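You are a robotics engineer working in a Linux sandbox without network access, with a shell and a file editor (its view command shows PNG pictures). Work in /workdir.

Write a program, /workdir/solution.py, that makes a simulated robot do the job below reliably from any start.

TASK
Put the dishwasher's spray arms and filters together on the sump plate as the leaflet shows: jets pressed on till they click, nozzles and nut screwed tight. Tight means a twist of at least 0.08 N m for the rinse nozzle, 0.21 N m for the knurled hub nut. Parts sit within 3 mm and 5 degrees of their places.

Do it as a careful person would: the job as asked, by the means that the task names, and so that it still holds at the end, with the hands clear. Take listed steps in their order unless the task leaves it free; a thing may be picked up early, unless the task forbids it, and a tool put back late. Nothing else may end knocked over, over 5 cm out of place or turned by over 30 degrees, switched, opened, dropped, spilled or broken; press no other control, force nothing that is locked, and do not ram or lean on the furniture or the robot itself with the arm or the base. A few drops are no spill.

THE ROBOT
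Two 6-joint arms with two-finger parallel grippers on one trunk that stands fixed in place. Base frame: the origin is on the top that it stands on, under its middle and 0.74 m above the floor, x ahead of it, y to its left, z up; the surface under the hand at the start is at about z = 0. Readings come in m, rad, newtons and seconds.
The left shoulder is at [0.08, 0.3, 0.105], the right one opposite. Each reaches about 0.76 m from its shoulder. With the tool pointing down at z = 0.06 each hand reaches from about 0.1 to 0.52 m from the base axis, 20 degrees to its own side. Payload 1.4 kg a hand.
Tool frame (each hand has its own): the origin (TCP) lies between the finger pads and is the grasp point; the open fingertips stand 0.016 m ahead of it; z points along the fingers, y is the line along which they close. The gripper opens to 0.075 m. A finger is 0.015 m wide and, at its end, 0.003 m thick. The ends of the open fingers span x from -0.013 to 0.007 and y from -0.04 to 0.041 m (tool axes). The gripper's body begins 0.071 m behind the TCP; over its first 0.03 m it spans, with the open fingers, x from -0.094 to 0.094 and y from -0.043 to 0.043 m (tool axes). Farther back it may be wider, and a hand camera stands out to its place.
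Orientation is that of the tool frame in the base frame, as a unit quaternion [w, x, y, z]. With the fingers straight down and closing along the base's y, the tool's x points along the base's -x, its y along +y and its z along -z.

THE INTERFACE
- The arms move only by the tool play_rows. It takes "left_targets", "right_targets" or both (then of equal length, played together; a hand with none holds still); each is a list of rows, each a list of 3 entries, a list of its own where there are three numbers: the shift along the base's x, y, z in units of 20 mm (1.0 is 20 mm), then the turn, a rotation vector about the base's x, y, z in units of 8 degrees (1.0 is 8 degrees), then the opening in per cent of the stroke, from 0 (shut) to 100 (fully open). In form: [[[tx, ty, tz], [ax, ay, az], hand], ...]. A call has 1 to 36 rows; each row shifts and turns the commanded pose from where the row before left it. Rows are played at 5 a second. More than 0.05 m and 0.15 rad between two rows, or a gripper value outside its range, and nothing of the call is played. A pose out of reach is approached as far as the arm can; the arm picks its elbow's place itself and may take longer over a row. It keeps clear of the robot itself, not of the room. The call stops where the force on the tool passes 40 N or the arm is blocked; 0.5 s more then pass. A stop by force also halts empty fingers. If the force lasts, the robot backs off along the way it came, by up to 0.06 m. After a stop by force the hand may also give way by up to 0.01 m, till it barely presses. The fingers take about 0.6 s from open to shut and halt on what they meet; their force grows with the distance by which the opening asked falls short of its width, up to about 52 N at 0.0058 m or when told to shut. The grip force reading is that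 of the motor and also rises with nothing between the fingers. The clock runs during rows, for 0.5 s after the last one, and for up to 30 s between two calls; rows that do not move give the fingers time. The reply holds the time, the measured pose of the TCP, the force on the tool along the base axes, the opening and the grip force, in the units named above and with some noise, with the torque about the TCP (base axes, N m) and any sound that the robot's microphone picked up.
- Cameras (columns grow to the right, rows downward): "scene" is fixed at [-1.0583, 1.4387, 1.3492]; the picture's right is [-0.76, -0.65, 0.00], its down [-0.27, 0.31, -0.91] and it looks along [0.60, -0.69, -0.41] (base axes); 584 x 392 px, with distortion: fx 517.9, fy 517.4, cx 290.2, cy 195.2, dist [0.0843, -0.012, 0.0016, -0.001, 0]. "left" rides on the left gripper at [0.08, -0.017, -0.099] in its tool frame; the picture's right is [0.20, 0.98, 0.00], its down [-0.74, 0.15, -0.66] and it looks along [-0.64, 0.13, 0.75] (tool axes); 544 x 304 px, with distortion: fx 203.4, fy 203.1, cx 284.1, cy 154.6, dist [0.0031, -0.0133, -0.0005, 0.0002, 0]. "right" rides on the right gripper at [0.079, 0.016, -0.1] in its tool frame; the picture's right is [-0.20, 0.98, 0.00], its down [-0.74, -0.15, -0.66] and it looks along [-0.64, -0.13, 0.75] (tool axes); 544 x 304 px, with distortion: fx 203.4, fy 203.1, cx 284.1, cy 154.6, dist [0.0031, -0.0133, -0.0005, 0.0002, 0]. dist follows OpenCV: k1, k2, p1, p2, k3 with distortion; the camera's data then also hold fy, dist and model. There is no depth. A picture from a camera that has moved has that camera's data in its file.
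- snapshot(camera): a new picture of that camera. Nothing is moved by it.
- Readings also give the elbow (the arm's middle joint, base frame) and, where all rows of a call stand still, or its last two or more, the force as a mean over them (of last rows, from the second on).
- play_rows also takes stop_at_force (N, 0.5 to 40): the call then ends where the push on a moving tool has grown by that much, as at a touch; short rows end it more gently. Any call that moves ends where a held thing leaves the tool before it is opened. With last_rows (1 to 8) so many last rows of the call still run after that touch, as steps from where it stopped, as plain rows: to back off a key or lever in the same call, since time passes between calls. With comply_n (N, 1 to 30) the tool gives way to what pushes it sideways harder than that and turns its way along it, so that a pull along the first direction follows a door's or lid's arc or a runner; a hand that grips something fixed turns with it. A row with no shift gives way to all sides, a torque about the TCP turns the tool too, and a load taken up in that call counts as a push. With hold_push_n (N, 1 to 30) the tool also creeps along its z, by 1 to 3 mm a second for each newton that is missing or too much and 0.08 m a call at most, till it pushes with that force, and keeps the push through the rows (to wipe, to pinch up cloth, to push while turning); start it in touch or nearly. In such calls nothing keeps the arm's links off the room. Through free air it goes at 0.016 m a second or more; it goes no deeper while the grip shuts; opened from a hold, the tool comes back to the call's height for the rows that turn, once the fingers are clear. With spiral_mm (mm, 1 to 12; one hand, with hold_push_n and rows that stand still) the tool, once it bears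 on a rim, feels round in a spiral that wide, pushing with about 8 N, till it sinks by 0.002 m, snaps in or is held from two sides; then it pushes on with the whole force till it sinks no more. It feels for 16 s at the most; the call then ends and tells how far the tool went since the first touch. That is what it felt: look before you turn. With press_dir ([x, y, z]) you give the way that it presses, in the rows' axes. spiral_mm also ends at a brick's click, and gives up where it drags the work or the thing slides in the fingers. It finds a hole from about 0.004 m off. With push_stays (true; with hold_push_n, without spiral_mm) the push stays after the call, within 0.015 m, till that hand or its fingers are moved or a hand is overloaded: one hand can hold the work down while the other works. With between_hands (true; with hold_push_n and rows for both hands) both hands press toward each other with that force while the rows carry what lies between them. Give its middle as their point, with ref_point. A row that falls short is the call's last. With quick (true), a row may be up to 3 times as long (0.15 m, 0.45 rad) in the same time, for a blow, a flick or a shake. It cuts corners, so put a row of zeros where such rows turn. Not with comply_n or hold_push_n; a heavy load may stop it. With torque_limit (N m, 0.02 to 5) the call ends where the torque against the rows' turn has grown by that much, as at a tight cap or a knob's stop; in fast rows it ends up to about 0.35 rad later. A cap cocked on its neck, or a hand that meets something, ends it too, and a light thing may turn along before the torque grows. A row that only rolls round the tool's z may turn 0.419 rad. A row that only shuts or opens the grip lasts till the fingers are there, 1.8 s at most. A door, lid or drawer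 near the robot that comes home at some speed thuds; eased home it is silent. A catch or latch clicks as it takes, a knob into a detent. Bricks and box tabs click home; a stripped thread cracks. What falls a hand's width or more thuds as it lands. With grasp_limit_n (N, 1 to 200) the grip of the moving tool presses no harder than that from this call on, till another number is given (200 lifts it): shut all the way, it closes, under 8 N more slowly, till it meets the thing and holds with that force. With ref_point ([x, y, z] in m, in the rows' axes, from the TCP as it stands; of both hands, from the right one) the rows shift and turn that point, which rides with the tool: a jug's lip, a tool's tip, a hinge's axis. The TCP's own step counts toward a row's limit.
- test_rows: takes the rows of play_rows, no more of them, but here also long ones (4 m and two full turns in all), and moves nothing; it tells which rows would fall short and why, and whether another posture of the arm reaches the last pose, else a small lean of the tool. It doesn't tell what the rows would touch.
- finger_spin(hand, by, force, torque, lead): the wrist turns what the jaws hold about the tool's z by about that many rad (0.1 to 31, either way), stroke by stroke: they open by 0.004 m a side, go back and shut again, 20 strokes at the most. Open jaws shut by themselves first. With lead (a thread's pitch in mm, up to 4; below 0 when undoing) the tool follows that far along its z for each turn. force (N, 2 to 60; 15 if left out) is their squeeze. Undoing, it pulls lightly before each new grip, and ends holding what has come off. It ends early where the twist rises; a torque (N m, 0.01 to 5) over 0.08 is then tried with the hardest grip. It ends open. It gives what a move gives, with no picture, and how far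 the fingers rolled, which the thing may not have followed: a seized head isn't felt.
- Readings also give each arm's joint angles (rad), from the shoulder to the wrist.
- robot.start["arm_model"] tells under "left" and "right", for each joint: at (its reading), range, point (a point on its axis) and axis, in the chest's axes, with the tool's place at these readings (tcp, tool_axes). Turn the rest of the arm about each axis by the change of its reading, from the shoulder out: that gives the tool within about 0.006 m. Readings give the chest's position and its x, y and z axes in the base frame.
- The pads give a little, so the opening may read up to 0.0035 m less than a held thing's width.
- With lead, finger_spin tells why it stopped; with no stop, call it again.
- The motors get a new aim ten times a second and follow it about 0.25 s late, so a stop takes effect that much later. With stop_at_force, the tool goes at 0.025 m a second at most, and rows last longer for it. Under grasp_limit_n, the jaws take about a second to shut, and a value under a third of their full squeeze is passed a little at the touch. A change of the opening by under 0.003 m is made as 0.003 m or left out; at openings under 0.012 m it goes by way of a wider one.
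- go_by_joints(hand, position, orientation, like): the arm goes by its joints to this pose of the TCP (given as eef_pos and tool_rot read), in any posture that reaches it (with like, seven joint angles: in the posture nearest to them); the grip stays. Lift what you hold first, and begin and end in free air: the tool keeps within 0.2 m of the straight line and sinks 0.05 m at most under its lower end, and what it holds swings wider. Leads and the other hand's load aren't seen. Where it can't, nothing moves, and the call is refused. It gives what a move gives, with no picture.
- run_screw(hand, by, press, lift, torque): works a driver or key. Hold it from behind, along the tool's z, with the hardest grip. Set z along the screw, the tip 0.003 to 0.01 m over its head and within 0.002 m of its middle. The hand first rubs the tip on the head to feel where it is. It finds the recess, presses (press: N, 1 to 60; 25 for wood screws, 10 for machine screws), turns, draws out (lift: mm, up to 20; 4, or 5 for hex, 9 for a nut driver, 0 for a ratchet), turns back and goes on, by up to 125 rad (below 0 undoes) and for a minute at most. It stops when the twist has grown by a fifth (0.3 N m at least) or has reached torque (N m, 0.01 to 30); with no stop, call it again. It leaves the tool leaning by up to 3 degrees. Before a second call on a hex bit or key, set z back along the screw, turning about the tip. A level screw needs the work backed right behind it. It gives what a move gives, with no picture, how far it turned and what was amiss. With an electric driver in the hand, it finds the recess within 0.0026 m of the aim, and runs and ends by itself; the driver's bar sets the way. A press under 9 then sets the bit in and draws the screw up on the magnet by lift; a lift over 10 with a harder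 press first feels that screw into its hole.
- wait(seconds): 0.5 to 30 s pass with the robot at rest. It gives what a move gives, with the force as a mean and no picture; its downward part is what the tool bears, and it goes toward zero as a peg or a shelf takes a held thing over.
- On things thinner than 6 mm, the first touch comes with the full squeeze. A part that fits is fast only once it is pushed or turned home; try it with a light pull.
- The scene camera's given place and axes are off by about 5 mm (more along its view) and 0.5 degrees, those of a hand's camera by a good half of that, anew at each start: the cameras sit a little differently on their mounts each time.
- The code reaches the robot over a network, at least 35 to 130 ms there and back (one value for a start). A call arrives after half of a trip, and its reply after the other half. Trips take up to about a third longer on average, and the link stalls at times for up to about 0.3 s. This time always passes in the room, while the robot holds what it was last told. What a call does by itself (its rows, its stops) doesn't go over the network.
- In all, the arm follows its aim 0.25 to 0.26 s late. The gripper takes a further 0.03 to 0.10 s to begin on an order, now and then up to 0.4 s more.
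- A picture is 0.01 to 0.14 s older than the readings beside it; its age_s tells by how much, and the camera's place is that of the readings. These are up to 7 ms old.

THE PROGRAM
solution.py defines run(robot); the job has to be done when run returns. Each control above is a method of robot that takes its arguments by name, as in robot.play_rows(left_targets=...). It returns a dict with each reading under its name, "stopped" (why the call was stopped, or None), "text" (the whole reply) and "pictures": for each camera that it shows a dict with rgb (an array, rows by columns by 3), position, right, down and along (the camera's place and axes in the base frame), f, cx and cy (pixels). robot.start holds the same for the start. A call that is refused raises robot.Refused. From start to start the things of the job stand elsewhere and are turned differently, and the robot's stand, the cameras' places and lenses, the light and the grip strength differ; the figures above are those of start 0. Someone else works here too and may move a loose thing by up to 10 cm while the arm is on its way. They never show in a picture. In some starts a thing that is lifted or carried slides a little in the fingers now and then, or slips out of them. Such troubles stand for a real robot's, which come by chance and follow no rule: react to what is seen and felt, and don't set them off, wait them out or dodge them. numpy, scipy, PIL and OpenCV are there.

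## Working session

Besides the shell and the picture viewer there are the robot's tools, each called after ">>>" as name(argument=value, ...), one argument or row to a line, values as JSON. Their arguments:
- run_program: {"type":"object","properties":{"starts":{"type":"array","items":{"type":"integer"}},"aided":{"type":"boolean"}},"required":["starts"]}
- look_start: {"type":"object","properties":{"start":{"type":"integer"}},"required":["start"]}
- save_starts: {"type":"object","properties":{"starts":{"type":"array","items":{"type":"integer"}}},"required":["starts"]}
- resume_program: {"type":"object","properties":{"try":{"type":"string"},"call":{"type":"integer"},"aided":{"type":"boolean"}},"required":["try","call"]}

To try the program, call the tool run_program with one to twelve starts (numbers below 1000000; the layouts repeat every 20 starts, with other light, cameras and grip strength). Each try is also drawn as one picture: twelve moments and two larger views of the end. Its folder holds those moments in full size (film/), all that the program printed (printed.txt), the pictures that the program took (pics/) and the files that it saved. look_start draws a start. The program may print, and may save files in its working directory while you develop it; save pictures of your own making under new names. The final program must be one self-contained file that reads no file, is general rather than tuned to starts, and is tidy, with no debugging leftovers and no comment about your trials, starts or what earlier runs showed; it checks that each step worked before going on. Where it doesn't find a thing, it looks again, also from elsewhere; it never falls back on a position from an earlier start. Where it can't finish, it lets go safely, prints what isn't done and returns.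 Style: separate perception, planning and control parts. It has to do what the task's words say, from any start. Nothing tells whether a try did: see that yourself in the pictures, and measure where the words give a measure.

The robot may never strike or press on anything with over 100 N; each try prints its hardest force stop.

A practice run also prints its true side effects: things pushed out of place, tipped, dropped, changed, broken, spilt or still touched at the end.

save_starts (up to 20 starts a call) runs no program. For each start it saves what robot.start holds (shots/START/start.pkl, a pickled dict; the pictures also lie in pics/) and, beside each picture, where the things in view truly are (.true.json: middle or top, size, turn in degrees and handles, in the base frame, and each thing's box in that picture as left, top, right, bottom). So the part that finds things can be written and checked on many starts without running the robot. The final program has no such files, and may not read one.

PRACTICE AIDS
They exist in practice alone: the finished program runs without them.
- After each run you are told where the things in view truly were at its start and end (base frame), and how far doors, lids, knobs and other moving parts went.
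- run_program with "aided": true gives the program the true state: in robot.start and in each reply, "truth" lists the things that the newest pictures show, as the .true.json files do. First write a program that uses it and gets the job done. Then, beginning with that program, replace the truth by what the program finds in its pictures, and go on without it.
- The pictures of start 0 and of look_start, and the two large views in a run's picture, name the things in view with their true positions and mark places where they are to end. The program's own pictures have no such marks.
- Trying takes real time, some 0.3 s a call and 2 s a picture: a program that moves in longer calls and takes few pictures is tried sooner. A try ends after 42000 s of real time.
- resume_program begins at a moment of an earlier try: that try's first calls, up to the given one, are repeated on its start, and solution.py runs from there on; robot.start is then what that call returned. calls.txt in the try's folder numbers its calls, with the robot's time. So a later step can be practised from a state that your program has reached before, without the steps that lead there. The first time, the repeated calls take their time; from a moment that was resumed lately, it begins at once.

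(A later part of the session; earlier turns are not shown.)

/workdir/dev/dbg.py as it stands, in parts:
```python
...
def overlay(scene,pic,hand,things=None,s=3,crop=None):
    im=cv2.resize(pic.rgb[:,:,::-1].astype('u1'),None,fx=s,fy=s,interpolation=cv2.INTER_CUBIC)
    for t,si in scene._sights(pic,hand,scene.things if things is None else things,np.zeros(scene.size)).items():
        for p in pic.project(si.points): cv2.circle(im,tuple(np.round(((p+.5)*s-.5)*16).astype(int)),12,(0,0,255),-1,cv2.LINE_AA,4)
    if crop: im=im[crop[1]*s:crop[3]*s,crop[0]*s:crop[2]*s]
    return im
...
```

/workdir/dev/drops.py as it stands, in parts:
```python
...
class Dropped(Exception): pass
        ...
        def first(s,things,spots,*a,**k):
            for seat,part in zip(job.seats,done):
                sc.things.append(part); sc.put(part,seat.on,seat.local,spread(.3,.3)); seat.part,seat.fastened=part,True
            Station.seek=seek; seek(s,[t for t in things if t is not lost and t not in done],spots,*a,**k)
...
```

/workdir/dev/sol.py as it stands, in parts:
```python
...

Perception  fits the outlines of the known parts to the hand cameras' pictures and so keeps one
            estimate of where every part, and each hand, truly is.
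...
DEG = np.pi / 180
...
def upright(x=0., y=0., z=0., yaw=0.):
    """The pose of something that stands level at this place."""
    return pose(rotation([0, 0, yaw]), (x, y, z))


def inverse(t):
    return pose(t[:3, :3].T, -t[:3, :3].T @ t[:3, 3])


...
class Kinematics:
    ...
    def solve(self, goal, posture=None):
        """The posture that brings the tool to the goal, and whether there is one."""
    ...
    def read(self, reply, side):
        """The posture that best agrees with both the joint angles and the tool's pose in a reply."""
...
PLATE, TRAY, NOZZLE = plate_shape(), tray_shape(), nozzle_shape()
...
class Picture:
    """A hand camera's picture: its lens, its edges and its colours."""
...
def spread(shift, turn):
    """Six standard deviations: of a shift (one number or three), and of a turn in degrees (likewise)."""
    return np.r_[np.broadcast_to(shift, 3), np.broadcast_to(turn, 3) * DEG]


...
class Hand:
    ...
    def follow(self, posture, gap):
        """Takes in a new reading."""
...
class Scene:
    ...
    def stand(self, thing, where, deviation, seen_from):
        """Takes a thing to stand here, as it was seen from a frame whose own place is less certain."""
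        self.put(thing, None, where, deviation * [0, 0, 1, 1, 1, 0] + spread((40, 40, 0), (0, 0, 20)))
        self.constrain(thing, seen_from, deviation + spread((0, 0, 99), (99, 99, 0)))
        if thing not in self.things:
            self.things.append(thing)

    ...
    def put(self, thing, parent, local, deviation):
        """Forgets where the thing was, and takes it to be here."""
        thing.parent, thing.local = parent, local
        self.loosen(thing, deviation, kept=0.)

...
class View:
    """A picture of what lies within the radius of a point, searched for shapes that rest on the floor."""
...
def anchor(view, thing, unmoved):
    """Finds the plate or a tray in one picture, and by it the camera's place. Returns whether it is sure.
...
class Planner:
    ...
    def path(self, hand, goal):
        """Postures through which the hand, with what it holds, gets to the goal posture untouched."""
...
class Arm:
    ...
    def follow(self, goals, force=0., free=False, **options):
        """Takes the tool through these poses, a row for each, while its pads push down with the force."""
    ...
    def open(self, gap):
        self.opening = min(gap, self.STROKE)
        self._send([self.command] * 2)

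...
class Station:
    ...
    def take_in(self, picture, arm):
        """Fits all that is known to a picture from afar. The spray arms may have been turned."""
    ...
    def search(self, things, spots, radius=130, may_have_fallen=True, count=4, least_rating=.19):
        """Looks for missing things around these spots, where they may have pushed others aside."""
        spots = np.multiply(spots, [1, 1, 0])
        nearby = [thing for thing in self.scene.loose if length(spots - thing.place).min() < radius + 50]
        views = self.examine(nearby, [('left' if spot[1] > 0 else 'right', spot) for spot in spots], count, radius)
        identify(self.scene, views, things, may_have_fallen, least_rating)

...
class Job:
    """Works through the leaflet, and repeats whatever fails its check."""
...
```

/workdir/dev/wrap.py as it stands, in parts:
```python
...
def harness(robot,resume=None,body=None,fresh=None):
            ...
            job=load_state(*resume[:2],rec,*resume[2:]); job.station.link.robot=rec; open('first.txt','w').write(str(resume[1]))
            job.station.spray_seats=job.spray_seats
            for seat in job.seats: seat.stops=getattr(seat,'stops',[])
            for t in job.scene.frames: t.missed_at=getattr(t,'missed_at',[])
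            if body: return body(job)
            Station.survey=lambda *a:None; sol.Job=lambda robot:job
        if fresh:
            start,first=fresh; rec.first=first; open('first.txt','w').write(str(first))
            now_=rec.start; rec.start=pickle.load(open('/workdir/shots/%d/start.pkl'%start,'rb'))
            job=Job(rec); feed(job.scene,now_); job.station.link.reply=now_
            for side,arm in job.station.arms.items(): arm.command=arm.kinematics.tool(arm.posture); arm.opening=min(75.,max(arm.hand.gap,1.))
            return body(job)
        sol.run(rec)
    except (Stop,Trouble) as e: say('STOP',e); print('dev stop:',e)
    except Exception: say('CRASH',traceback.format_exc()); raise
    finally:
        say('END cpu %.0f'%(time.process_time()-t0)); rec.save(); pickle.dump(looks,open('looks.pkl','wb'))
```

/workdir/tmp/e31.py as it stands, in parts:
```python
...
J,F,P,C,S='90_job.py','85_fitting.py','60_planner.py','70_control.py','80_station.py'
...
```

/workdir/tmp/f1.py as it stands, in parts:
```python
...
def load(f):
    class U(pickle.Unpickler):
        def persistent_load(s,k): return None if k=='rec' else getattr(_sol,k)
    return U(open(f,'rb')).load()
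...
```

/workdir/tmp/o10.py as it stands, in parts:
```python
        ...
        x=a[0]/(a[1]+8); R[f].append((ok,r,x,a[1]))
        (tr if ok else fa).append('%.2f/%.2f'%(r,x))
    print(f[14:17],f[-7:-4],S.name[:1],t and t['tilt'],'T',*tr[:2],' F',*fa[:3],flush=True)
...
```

```bash
cd /workdir/tmp; cat ../runs/051_start163/pics/1331_right.json | head -c 900; echo; cat > i1.py <<'EOF'
from f1 import *
import json
def pic(f):
    d=json.load(open(f[:-3]+'json')); d['rgb']=cv2.imread(f)[:,:,::-1]; return d
run,start=sys.argv[1],int(sys.argv[2]); px,py,pyaw=map(float,sys.argv[3:6])
D='/workdir/runs/%s_start%d/pics/'%(run,start)
fs=sorted((f for f in glob.glob(D+'*.png') if 'scene' not in f),key=lambda f:int(os.path.basename(f).split('_')[0]))[-4:]
st=pickle.load(open('/workdir/shots/%d/start.pkl'%start,'rb'))
class R: start=st
job=Job(R); sc=job.scene; S=job.station
sc.stand(job.plate,upright(px,py,0,(pyaw+90)*DEG),spread(1,.2),None)
for seat,part in zip(job.seats,job.parts):
    sc.things.append(part); sc.put(part,seat.on,seat.local,spread(.3,(.3,.3,10 if seat.shape is NOZZLE else .3))); seat.part,seat.fastened=part,True
ims=[]
for rep in range(2):
  for f in fs:
    side=f.split('_')[-1][:-4]; h=sc.hands[side]; P=Picture(pic(f))
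    mount=inverse(h.kinematics.home_tool)@Picture(st['pictures'][side]).read_pose
    h.follow(h.kinematics.solve(P.read_pose@inverse(mount))[0],75.)
    if not rep: anchor(View(P,h,job.plate.place,60),job.plate,True)
    S.take_in(P,S.arms[side])
    print(rep,f[-14:],'plate %.2f/%.2f'%(job.plate.fit,job.plate.seen),[('%.1f'%(s.misalignment/DEG),'%.2f/%.2f'%(s.part.fit,s.part.seen)) for s in job.spray_seats])
    if rep: ims.append(overlay(sc,P,h,sc.things,2)[::-1,::-1][100:550,200:900])
cv2.imwrite('g.png',np.vstack([np.hstack(ims[:2]),np.hstack(ims[2:])]))
EOF
sed -i '1a import os' i1.py
```

```text
{"position": [0.1316, -0.0662, 0.2728], "right": [-0.0733, 0.9949, 0.0689], "down": [0.5011, -0.023, 0.8651], "along": [0.8623, 0.098, -0.4969], "f": 203.4, "cx": 284.1, "cy": 154.6, "fy": 203.1, "dist": [0.0031, -0.0133, -0.0005, 0.0002, 0], "model": "radial", "age_s": 0.016}
```

>>> save_starts(
  starts=[160,161,162,163,164],
)

```text
shots/160: start.pkl, pics/000_scene.true.json, pics/000_right.true.json, pics/000_left.true.json
shots/161: start.pkl, pics/000_scene.true.json, pics/000_right.true.json, pics/000_left.true.json
shots/162: start.pkl, pics/000_scene.true.json, pics/000_right.true.json, pics/000_left.true.json
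shots/163: start.pkl, pics/000_scene.true.json, pics/000_right.true.json, pics/000_left.true.json
shots/164: start.pkl, pics/000_scene.true.json, pics/000_right.true.json, pics/000_left.true.json
```

```bash
cd /workdir/tmp; python3 i1.py 051 163 332 -10 -90
```

```text
0 /1323_left.png plate 0.49/0.44 [('2.0', '0.54/0.40'), ('1.0', '0.46/0.48')]
0 /1325_left.png plate 0.51/0.45 [('2.0', '0.43/0.42'), ('1.1', '0.38/0.45')]
0 1329_right.png plate 0.54/0.50 [('1.9', '0.46/0.36'), ('0.8', '0.41/0.39')]
0 1331_right.png plate 0.55/0.49 [('1.9', '0.55/0.42'), ('0.6', '0.41/0.44')]
1 /1323_left.png plate 0.49/0.44 [('2.0', '0.54/0.40'), ('0.9', '0.47/0.48')]
1 /1325_left.png plate 0.52/0.45 [('2.0', '0.43/0.42'), ('1.2', '0.38/0.45')]
1 1329_right.png plate 0.54/0.51 [('1.9', '0.47/0.36'), ('0.8', '0.41/0.39')]
1 1331_right.png plate 0.55/0.49 [('1.9', '0.56/0.42'), ('0.5', '0.39/0.45')]
```

```bash
cd /workdir/tmp; cat > i2.py <<'EOF'
import pickle,glob,re,numpy as np,os
for f in sorted(glob.glob('/workdir/runs/*/trace.txt')):
    L=[l for l in open(f) if 'inspected' in l]
    if not L: continue
    d=os.path.dirname(f); log=pickle.load(open(d+'/log.pkl','rb')); first=int(open(d+'/first.txt').read()) if os.path.exists(d+'/first.txt') else 0
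    for l in L:
        c=int(l[1:].split()[0])-first; T={}
        for n,k,r in log[max(c-10,0):c+1]:
            for t in r.get('truth',[]): T[t['name']]=t
        try: p=T['sump plate']['yaw']; w=lambda a:(a+90)%180-90; tr=(w(p-T['wash arm']['yaw']),w(p+125-T['rinse arm']['yaw']))
        except KeyError: tr=None
        print(d[14:],re.search(r'inspected (\[.*?\])',l).group(1).replace('np.float64',''),tr)
EOF
python3 i2.py; for s in "160 335 -58 -91" "161 320 -20 -90" "162 338 -80 -95" "164 326 -13 -91"; do python3 i1.py 051 $s | tail -2; done; python3 i1.py 051 163 332 -10 -90 >/dev/null
```

```text
022_start6 [(0.1), (1.3)] (1.0, 2.0)
022_start7 [(-0.8), (1.4)] (-1.0, 2.0)
022_start8 [(-0.3), (0.3)] (1.0, 2.0)
024_start11 [(-0.5), (1.0)] (0.0, 1.0)
024_start12 [(-0.7), (0.9)] (-1.0, 1.0)
024_start13 [(1.1), (0.9)] (1.0, 1.0)
024_start15 [(-0.2), (-0.0)] (0.0, 0.0)
024_start16 [(1.4), (1.7)] (2.0, 3.0)
024_start19 [(-0.0), (1.8)] (0.0, 2.0)
024_start9 [(-0.6), (-0.0)] (-1.0, 0.0)
025_start10 [(0.5), (-0.2)] (1.0, 1.0)
025_start14 [(5.3), (1.7)] (6.0, 2.0)
025_start17 [(5.0), (1.8)] (5.0, 2.0)
025_start18 [(5.4), (0.4)] (5.0, 0.0)
025_start3 [(5.3), (1.8)] (6.0, 2.0)
025_start8 [(0.4), (-0.5)] (2.0, 1.0)
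036_start24 [(0.6), (1.1)] (1.0, 2.0)
036_start25 [(1.5), (0.6)] (2.0, 1.0)
036_start26 [(0.7), (0.4)] (2.0, 1.0)
036_start27 [(2.6), (1.0)] (3.0, 1.0)
036_start27 [(0.4), (-1.0)] (1.0, -1.0)
1 1406_right.png plate 0.47/0.48 [('-0.3', '0.44/0.43'), ('0.2', '0.42/0.38')]
1 1408_right.png plate 0.51/0.52 [('-0.5', '0.54/0.43'), ('0.0', '0.40/0.46')]
1 1341_right.png plate 0.47/0.48 [('0.2', '0.42/0.41'), ('0.3', '0.39/0.38')]
1 1343_right.png plate 0.45/0.30 [('0.3', '0.41/0.45'), ('0.2', '0.36/0.51')]
1 1345_right.png plate 0.46/0.45 [('0.5', '0.51/0.43'), ('-1.2', '0.44/0.32')]
1 1347_right.png plate 0.42/0.35 [('0.5', '0.43/0.43'), ('-1.3', '0.40/0.48')]
1 1365_right.png plate 0.56/0.50 [('0.0', '0.49/0.40'), ('-1.0', '0.43/0.39')]
1 1367_right.png plate 0.54/0.46 [('-0.1', '0.58/0.43'), ('-1.1', '0.42/0.45')]
```

View /workdir/tmp/g.png

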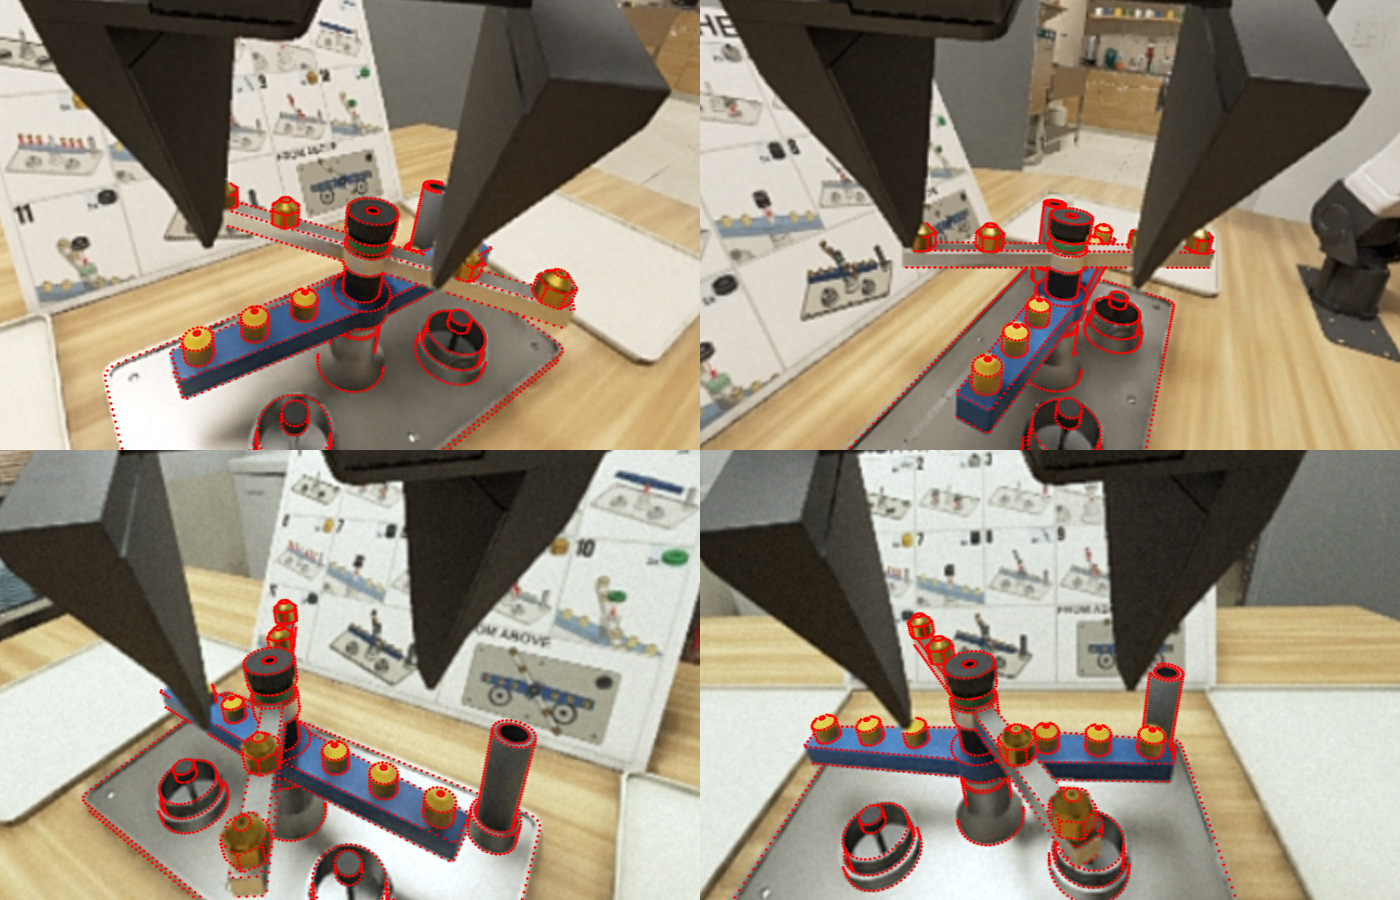

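```bash
cd /workdir; cmp solution.py tmp/final_v10.py && echo same
```

```text
same
```

>>> run_program(
  starts=[165,166,167,170,175],
)

```text
start 165: the program ran to its end; ended at 2009 s after 1243 calls; force stops 0; side effects: none; picture: runs/053_start165/film.png
truly, at the start (base frame, m): sump plate middle [0.327, -0.015, 0.07], turned -88.0 degrees; filter cup middle [0.45, 0.345, 0.025], turned -90.0 degrees; filter cup middle [0.445, -0.335, 0.025], turned -90.0 degrees; overflow pipe middle [0.445, -0.402, 0.051], turned -90.0 degrees; bearing bush middle [0.388, 0.368, 0.01], turned -90.0 degrees; wash arm middle [0.35, 0.228, 0.017], turned 0.0 degrees; spacer sleeve middle [0.391, 0.319, 0.016], turned 135.0 degrees; rinse arm middle [0.35, -0.265, 0.015], turned 0.0 degrees; top collar middle [0.36, -0.342, 0.008], turned -90.0 degrees; knurled hub nut middle [0.36, -0.404, 0.012], turned -90.0 degrees; wash jet middle [0.242, 0.37, 0.013], turned -90.0 degrees; wash jet middle [0.288, 0.37, 0.013], turned -90.0 degrees; wash jet middle [0.334, 0.37, 0.013], turned -90.0 degrees; wash jet middle [0.334, 0.315, 0.013], turned -90.0 degrees; rinse nozzle middle [0.245, -0.342, 0.013], turned -90.0 degrees; rinse nozzle middle [0.3, -0.342, 0.013], turned -90.0 degrees
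truly, at the end (base frame, m): sump plate middle [0.327, -0.015, 0.07], turned -88.0 degrees; filter cup middle [0.289, 0.057, 0.029], turned -98.0 degrees; filter cup middle [0.293, -0.088, 0.029], turned -86.0 degrees; overflow pipe middle [0.388, -0.145, 0.055], turned -46.0 degrees; bearing bush middle [0.327, -0.015, 0.058], turned -140.0 degrees; wash arm middle [0.328, -0.015, 0.077], turned -90.0 degrees; spacer sleeve middle [0.327, -0.014, 0.094], turned 109.0 degrees; rinse arm middle [0.328, -0.014, 0.117], turned 35.0 degrees; top collar middle [0.327, -0.015, 0.125], turned -44.0 degrees; knurled hub nut middle [0.327, -0.015, 0.137], turned -17.0 degrees; wash jet middle [0.328, -0.126, 0.09], turned 163.0 degrees; wash jet middle [0.327, 0.096, 0.09], turned -165.0 degrees; wash jet middle [0.327, 0.03, 0.09], turned -130.0 degrees; wash jet middle [0.327, 0.063, 0.09], turned -134.0 degrees; wash jet middle [0.328, -0.093, 0.09], turned -160.0 degrees; rinse nozzle middle [0.375, 0.019, 0.128], turned 29.0 degrees
The rinse nozzle is tight at 0.21 N m.
The rinse nozzle is tight at 0.22 N m.
The rinse nozzle is tight at 0.19 N m.
The rinse nozzle is tight at 0.20 N m.
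The knurled hub nut is tight at 0.36 N m.
Everything is fitted.

start 166: the program ran to its end; ended at 2999 s after 1808 calls; force stops 0; side effects: none; picture: runs/053_start166/film.png
truly, at the start (base frame, m): sump plate middle [0.335, 0.023, 0.07], turned -91.0 degrees; filter cup middle [0.45, 0.395, 0.025], turned -90.0 degrees; filter cup middle [0.445, -0.285, 0.025], turned -90.0 degrees; overflow pipe middle [0.445, -0.352, 0.051], turned -90.0 degrees; bearing bush middle [0.388, 0.418, 0.01], turned -90.0 degrees; wash arm middle [0.35, 0.278, 0.017], turned 0.0 degrees; spacer sleeve middle [0.388, 0.358, 0.016], turned -90.0 degrees; rinse arm middle [0.35, -0.215, 0.015], turned 0.0 degrees; top collar middle [0.36, -0.292, 0.008], turned -90.0 degrees; knurled hub nut middle [0.36, -0.354, 0.012], turned -90.0 degrees; wash jet middle [0.242, 0.42, 0.013], turned -90.0 degrees; wash jet middle [0.242, 0.365, 0.013], turned -90.0 degrees; wash jet middle [0.288, 0.42, 0.013], turned -90.0 degrees; wash jet middle [0.288, 0.365, 0.013], turned -90.0 degrees; wash jet middle [0.334, 0.42, 0.013], turned -90.0 degrees; wash jet middle [0.334, 0.365, 0.013], turned -90.0 degrees
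truly, at the end (base frame, m): sump plate middle [0.335, 0.023, 0.07], turned -91.0 degrees; filter cup middle [0.302, 0.097, 0.029], turned -90.0 degrees; filter cup middle [0.298, -0.049, 0.029], turned -91.0 degrees; overflow pipe middle [0.389, -0.111, 0.055], turned -92.0 degrees; bearing bush middle [0.335, 0.023, 0.058], turned -155.0 degrees; wash arm middle [0.335, 0.023, 0.077], turned -94.0 degrees; spacer sleeve middle [0.335, 0.023, 0.094], turned -144.0 degrees; rinse arm middle [0.335, 0.024, 0.117], turned 31.0 degrees; top collar middle [0.336, 0.024, 0.125], turned -47.0 degrees; knurled hub nut middle [0.335, 0.023, 0.137], turned -20.0 degrees; wash jet middle [0.34, 0.101, 0.09], turned -172.0 degrees; wash jet middle [0.342, 0.134, 0.09], turned -144.0 degrees; wash jet middle [0.327, -0.088, 0.09], turned -175.0 degrees; wash jet middle [0.338, 0.068, 0.09], turned -147.0 degrees; wash jet middle [0.33, -0.055, 0.09], turned -144.0 degrees; rinse nozzle middle [0.385, 0.054, 0.128], turned 28.0 degrees
Trying again, because the filter cup is not where it was.
The rinse nozzle is tight at 0.24 N m.
The rinse nozzle is tight at 0.22 N m.
The rinse nozzle is tight at 0.24 N m.
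The rinse nozzle is tight at 0.25 N m.
The knurled hub nut is tight at 0.36 N m.
Trying again, because the overflow pipe does not go onto its seat.
Trying again, because the overflow pipe does not go onto its seat.
Trying again, because the overflow pipe does not go onto its seat.
Everything is fitted.

start 167: the program ran to its end; ended at 2111 s after 1349 calls; force stops 0; side effects: none; picture: runs/053_start167/film.png
truly, at the start (base frame, m): sump plate middle [0.327, -0.03, 0.07], turned -91.0 degrees; filter cup middle [0.45, 0.345, 0.025], turned -90.0 degrees; filter cup middle [0.445, -0.335, 0.025], turned -90.0 degrees; overflow pipe middle [0.445, -0.402, 0.051], turned -90.0 degrees; bearing bush middle [0.388, 0.368, 0.01], turned -90.0 degrees; wash arm middle [0.35, 0.228, 0.017], turned 0.0 degrees; spacer sleeve middle [0.393, 0.32, 0.016], turned -75.0 degrees; rinse arm middle [0.35, -0.265, 0.015], turned 0.0 degrees; top collar middle [0.36, -0.342, 0.008], turned -90.0 degrees; knurled hub nut middle [0.36, -0.404, 0.012], turned -90.0 degrees; wash jet middle [0.242, 0.37, 0.013], turned -90.0 degrees; wash jet middle [0.242, 0.315, 0.013], turned -90.0 degrees; wash jet middle [0.288, 0.37, 0.013], turned -90.0 degrees; wash jet middle [0.288, 0.315, 0.013], turned -90.0 degrees; wash jet middle [0.334, 0.37, 0.013], turned -90.0 degrees; wash jet middle [0.336, 0.285, 0.013], turned -148.0 degrees
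truly, at the end (base frame, m): sump plate middle [0.327, -0.03, 0.07], turned -91.0 degrees; filter cup middle [0.293, 0.043, 0.029], turned -103.0 degrees; filter cup middle [0.29, -0.102, 0.029], turned -90.0 degrees; overflow pipe middle [0.381, -0.163, 0.055], turned -38.0 degrees; wash arm middle [0.327, -0.03, 0.077], turned -91.0 degrees; spacer sleeve middle [0.327, -0.03, 0.094], turned -132.0 degrees; rinse arm middle [0.327, -0.03, 0.117], turned 34.0 degrees; top collar middle [0.327, -0.03, 0.125], turned -32.0 degrees; knurled hub nut middle [0.327, -0.03, 0.137], turned -21.0 degrees; wash jet middle [0.329, 0.081, 0.09], turned -159.0 degrees; wash jet middle [0.328, 0.015, 0.09], turned -165.0 degrees; wash jet middle [0.329, 0.048, 0.09], turned -160.0 degrees; wash jet middle [0.325, -0.141, 0.09], turned -162.0 degrees; wash jet middle [0.326, -0.108, 0.09], turned -166.0 degrees; wash jet middle [0.326, -0.075, 0.09], turned 170.0 degrees; rinse nozzle middle [0.24, -0.09, 0.128], turned 42.0 degrees
The rinse nozzle is tight at 0.19 N m.
The rinse nozzle is tight at 0.24 N m.
The rinse nozzle is tight at 0.25 N m.
The rinse nozzle is tight at 0.28 N m.
The knurled hub nut is tight at 0.35 N m.
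Everything is fitted.

start 170: the program ran to its end; ended at 2161 s after 1352 calls; force stops 0; side effects: none; picture: runs/053_start170/film.png
truly, at the start (base frame, m): sump plate middle [0.286, -0.155, 0.07], turned -92.0 degrees; filter cup middle [0.411, 0.202, 0.025], turned -91.0 degrees; filter cup middle [0.392, -0.478, 0.025], turned -91.0 degrees; overflow pipe middle [0.39, -0.545, 0.051], turned -91.0 degrees; bearing bush middle [0.349, 0.226, 0.01], turned -91.0 degrees; wash arm middle [0.308, 0.087, 0.017], turned -1.0 degrees; spacer sleeve middle [0.344, 0.147, 0.016], turned -76.0 degrees; rinse arm middle [0.298, -0.406, 0.015], turned -1.0 degrees; top collar middle [0.337, -0.501, 0.008], turned -174.0 degrees; knurled hub nut middle [0.305, -0.545, 0.012], turned -91.0 degrees; wash jet middle [0.203, 0.231, 0.013], turned -91.0 degrees; wash jet middle [0.202, 0.176, 0.013], turned -91.0 degrees; wash jet middle [0.249, 0.23, 0.013], turned -91.0 degrees; wash jet middle [0.248, 0.175, 0.013], turned -91.0 degrees; wash jet middle [0.295, 0.229, 0.013], turned -91.0 degrees; wash jet middle [0.294, 0.174, 0.013], turned -91.0 degrees
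truly, at the end (base frame, m): sump plate middle [0.286, -0.155, 0.07], turned -92.0 degrees; filter cup middle [0.248, -0.226, 0.029], turned -132.0 degrees; filter cup middle [0.252, -0.082, 0.029], turned 0.0 degrees; overflow pipe middle [0.339, -0.288, 0.055], turned -52.0 degrees; wash arm middle [0.286, -0.154, 0.077], turned 88.0 degrees; spacer sleeve middle [0.286, -0.154, 0.094], turned -102.0 degrees; rinse arm middle [0.286, -0.154, 0.117], turned 33.0 degrees; top collar middle [0.286, -0.155, 0.125], turned -100.0 degrees; knurled hub nut middle [0.286, -0.155, 0.137], turned 3.0 degrees; wash jet middle [0.283, -0.232, 0.09], turned -150.0 degrees; wash jet middle [0.288, -0.076, 0.09], turned -136.0 degrees; wash jet middle [0.289, -0.043, 0.09], turned -148.0 degrees; wash jet middle [0.287, -0.109, 0.09], turned -133.0 degrees; wash jet middle [0.284, -0.199, 0.09], turned -108.0 degrees; wash jet middle [0.282, -0.265, 0.09], turned -145.0 degrees; rinse nozzle middle [0.237, -0.186, 0.128], turned 19.0 degrees
The rinse nozzle is tight at 0.19 N m.
The rinse nozzle is tight at 0.31 N m.
The rinse nozzle is tight at 0.26 N m.
The rinse nozzle is tight at 0.21 N m.
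The knurled hub nut is tight at 0.39 N m.
Everything is fitted.

start 175: the program ran to its end; ended at 2118 s after 1338 calls; force stops 0; side effects: none; picture: runs/053_start175/film.png
truly, at the start (base frame, m): sump plate middle [0.32, -0.02, 0.07], turned -90.0 degrees; filter cup middle [0.45, 0.345, 0.025], turned -90.0 degrees; filter cup middle [0.445, -0.335, 0.025], turned -90.0 degrees; overflow pipe middle [0.445, -0.402, 0.051], turned -90.0 degrees; bearing bush middle [0.388, 0.368, 0.01], turned -90.0 degrees; wash arm middle [0.35, 0.228, 0.017], turned 0.0 degrees; spacer sleeve middle [0.388, 0.308, 0.016], turned -90.0 degrees; rinse arm middle [0.35, -0.265, 0.015], turned 0.0 degrees; top collar middle [0.393, -0.33, 0.008], turned -105.0 degrees; knurled hub nut middle [0.36, -0.404, 0.012], turned -90.0 degrees; wash jet middle [0.242, 0.37, 0.013], turned -90.0 degrees; wash jet middle [0.242, 0.315, 0.013], turned -90.0 degrees; wash jet middle [0.288, 0.37, 0.013], turned -90.0 degrees; wash jet middle [0.288, 0.315, 0.013], turned -90.0 degrees; wash jet middle [0.334, 0.37, 0.013], turned -90.0 degrees; wash jet middle [0.334, 0.315, 0.013], turned -90.0 degrees
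truly, at the end (base frame, m): sump plate middle [0.32, -0.02, 0.07], turned -90.0 degrees; filter cup middle [0.284, 0.053, 0.029], turned -102.0 degrees; filter cup middle [0.284, -0.093, 0.029], turned -89.0 degrees; overflow pipe middle [0.377, -0.152, 0.055], turned -36.0 degrees; wash arm middle [0.32, -0.021, 0.077], turned -90.0 degrees; spacer sleeve middle [0.32, -0.02, 0.094], turned -159.0 degrees; rinse arm middle [0.321, -0.02, 0.117], turned 36.0 degrees; top collar middle [0.32, -0.02, 0.125], turned -62.0 degrees; knurled hub nut middle [0.32, -0.02, 0.137], turned -10.0 degrees; wash jet middle [0.321, 0.09, 0.09], turned -156.0 degrees; wash jet middle [0.32, 0.024, 0.09], turned -157.0 degrees; wash jet middle [0.319, -0.132, 0.09], turned -173.0 degrees; wash jet middle [0.321, 0.057, 0.09], turned -147.0 degrees; wash jet middle [0.319, -0.099, 0.09], turned -163.0 degrees; rinse nozzle middle [0.367, 0.015, 0.128], turned 31.0 degrees; rinse nozzle middle [0.406, 0.043, 0.128], turned 34.0 degrees
Trying again, because the wash jet is not where it was.
The rinse nozzle is tight at 0.23 N m.
The rinse nozzle is tight at 0.22 N m.
The rinse nozzle is tight at 0.22 N m.
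The rinse nozzle is tight at 0.19 N m.
The knurled hub nut is tight at 0.38 N m.
Everything is fitted.
```

View /workdir/runs/053_start166/film.png

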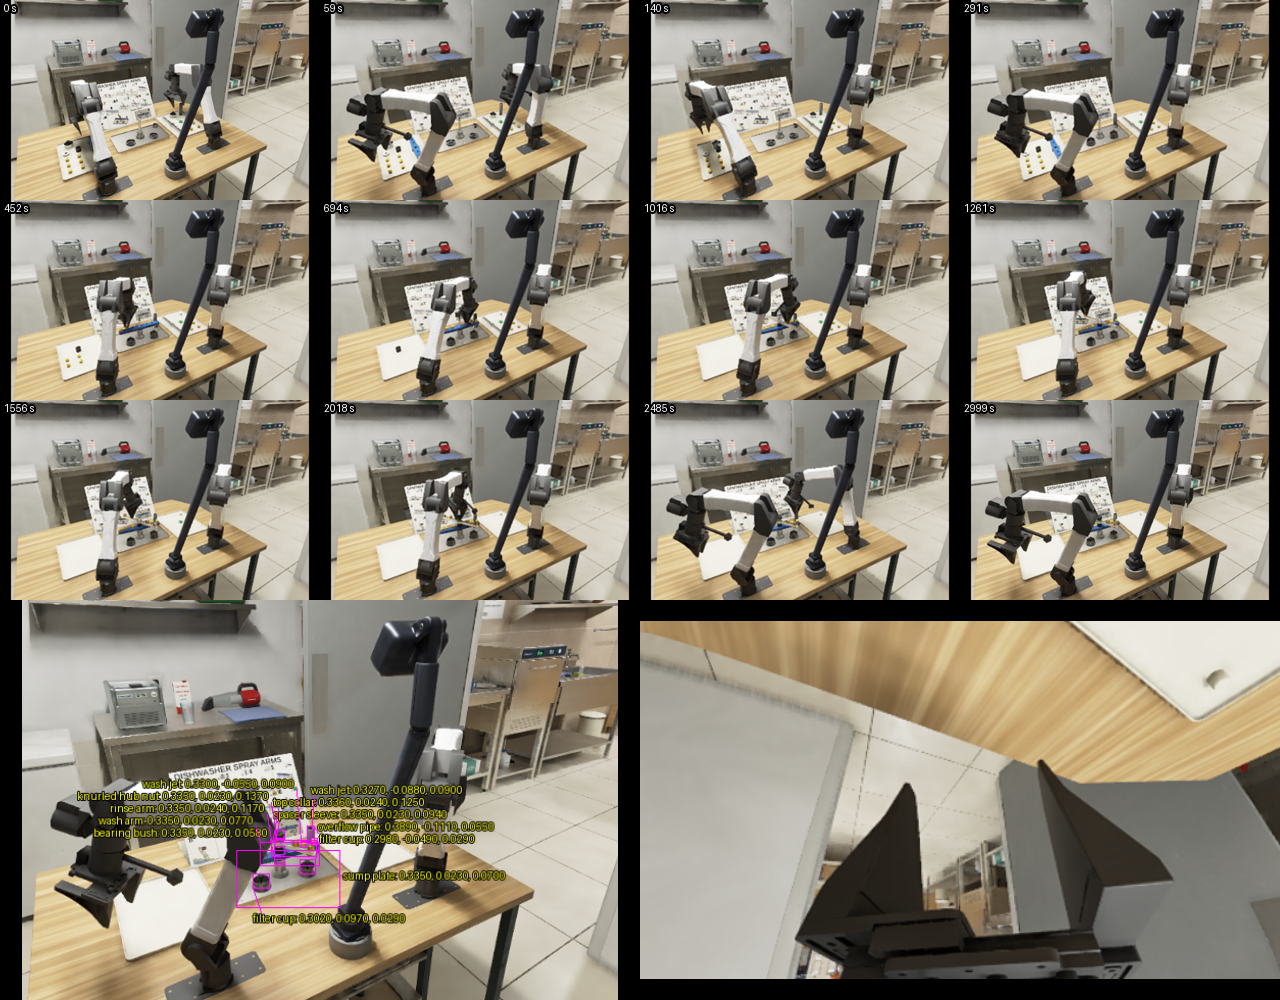

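```bash
cd /workdir; cat tmp/mont.py; ls runs/053_start166/pics | grep png | sort -n | tr '\n' ' ' | sed 's/.png//g; s/_left/L/g; s/_right/R/g'
```

```text
import sys,cv2,glob,numpy as np
run=sys.argv[1]; ims=[]
for n in sys.argv[3:]:
    f=glob.glob('/workdir/runs/%s/pics/%03d_[lr]*.png'%(run,int(n)))
    im=cv2.imread(f[0])[::-1,::-1].copy() if f else np.zeros((304,544,3),'u1')
    cv2.putText(im,n,(5,20),0,.7,(0,0,255),2); ims.append(im)
c=int(sys.argv[2])
while len(ims)%c: ims.append(ims[0]*0)
cv2.imwrite('/workdir/tmp/g.png',np.vstack([np.hstack(ims[i:i+c]) for i in range(0,len(ims),c)]))
000L 000R 000_scene 005L 008L 012L 015L 020R 023R 027R 030R 033R 037R 039R 042R 044R 049L 052L 054L 057L 061L 068L 070L 073L 075L 079L 081L 085L 089L 091L 103L 108R 110R 118R 121R 123R 135R 139R 141R 145R 148R 150R 162R 167L 169L 176L 180L 182L 190L 200L 203L 205L 209L 213L 215L 223L 233L 236L 238L 246L 249L 251L 258L 263L 266L 268L 272L 286L 289L 291L 294L 297L 299L 305L 309L 312L 314L 317L 333L 336L 338L 341L 344L 346L 349L 353L 356L 358L 362L 376L 380L 382L 385L 388L 390L 397L 400L 404L 408R 410R 413R 427R 431L 433L 437L 440L 442L 445L 450L 454R 456R 461R 475R 479L 481L 486L 489L 491L 498L 503L 507R 509R 514R 527R 532L 534L 539L 542L 544L 551L 560L 565R 567R 570R 573R 575R 583R 594R 598R 600R 605R 608R 610R 616R 619R 624R 628L 630L 638L 642L 648L 655L 662L 668L 673L 678L 684L 692L 709L 726L 730R 732R 738R 741R 743R 749R 756R 759R 764R 768L 770L 778L 782L 789L 796L 802L 835L 862L 868L 874L 885L 897L 901R 903R 907R 910R 912R 918R 924R 929R 932R 934R 939R 943R 949R 955R 961R 967R 974R 980R 986R 1004R 1016R 1020R 1022R 1027R 1030R 1032R 1038R 1045R 1050R 1054L 1056L 1061L 1067L 1071L 1078L 1084L 1090L 1096L 1102L 1108L 1114L 1126L 1133L 1142L 1151L 1155R 1157R 1162R 1165R 1167R 1179R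 1182R 1184R 1189R 1192R 1194R 1206R 1210L 1212L 1217L 1221L 1227L 1235L 1248L 1256L 1262L 1268L 1274L 1280L 1287L 1295L 1302L 1308L 1315L 1320L 1328L 1335L 1353L 1364L 1367L 1369L 1373R 1375R 1379L 1381L 1383L 1386L 1390R 1392R 1394R 1396R 1400L 1402L 1406L 1409L 1411L 1418L 1420L 1430L 1432L 1442L 1446R 1448R 1451R 1454R 1456R 1465R 1467R 1476R 1478R 1487R 1489R 1497R 1499R 1504R 1507R 1514R 1516R 1525R 1527R 1536R 1538R 1543R 1546R 1548R 1555R 1557R 1559R 1561R 1564R 1566R 1569R 1572R 1574R 1579R 1581R 1589R 1591R 1595R 1597R 1605R 1607R 1612R 1614R 1623R 1625R 1632R 1634R 1643R 1645R 1650R 1653R 1655R 1663R 1665R 1667R 1669R 1672R 1674R 1677R 1680R 1682R 1691R 1693R 1702R 1704R 1709R 1711R 1720R 1722R 1731R 1733R 1743R 1745R 1752R 1754R 1763R 1765R 1774R 1777R 1779R 1786R 1788R 1790R 1792R 1795R 1797R 1802R 1805R 1807R 1816R 1820L 1822L 1827R 1829R 1833L 1835L 1842L 1845L 1847L 1851R 1853R 1856R 1858R 1864R 1868L 1870L 1874R 1876R 
```

```bash
cd /workdir/tmp; python3 mont.py 053_start166 3 162 200 376 594 862 1206 1364 1367 1369 1373 1375 1379
```

```text
(no output)
```

View /workdir/tmp/g.png

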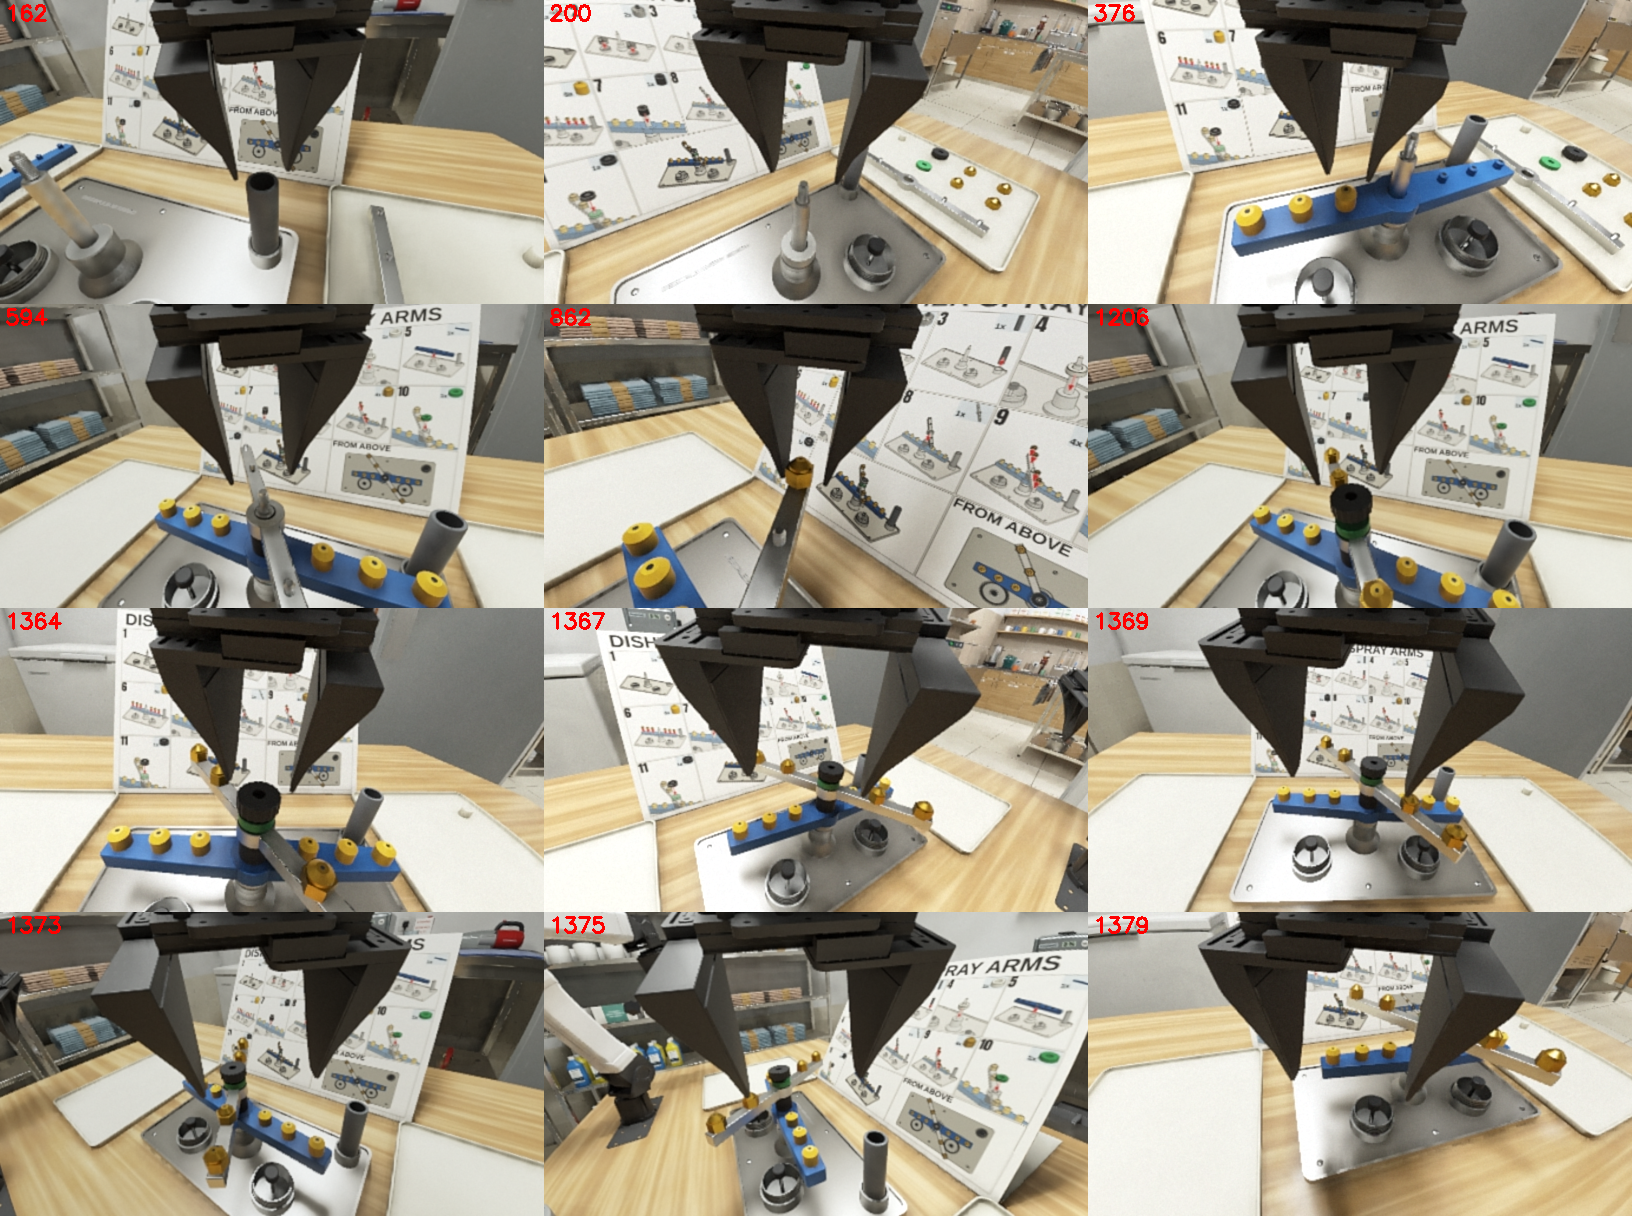

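```bash
cd /workdir/tmp; python3 mont.py 053_start166 3 1406 1411 1418 1442 1451 1456 1467 1543 1816 1833 1845 1876
```

```text
(no output)
```

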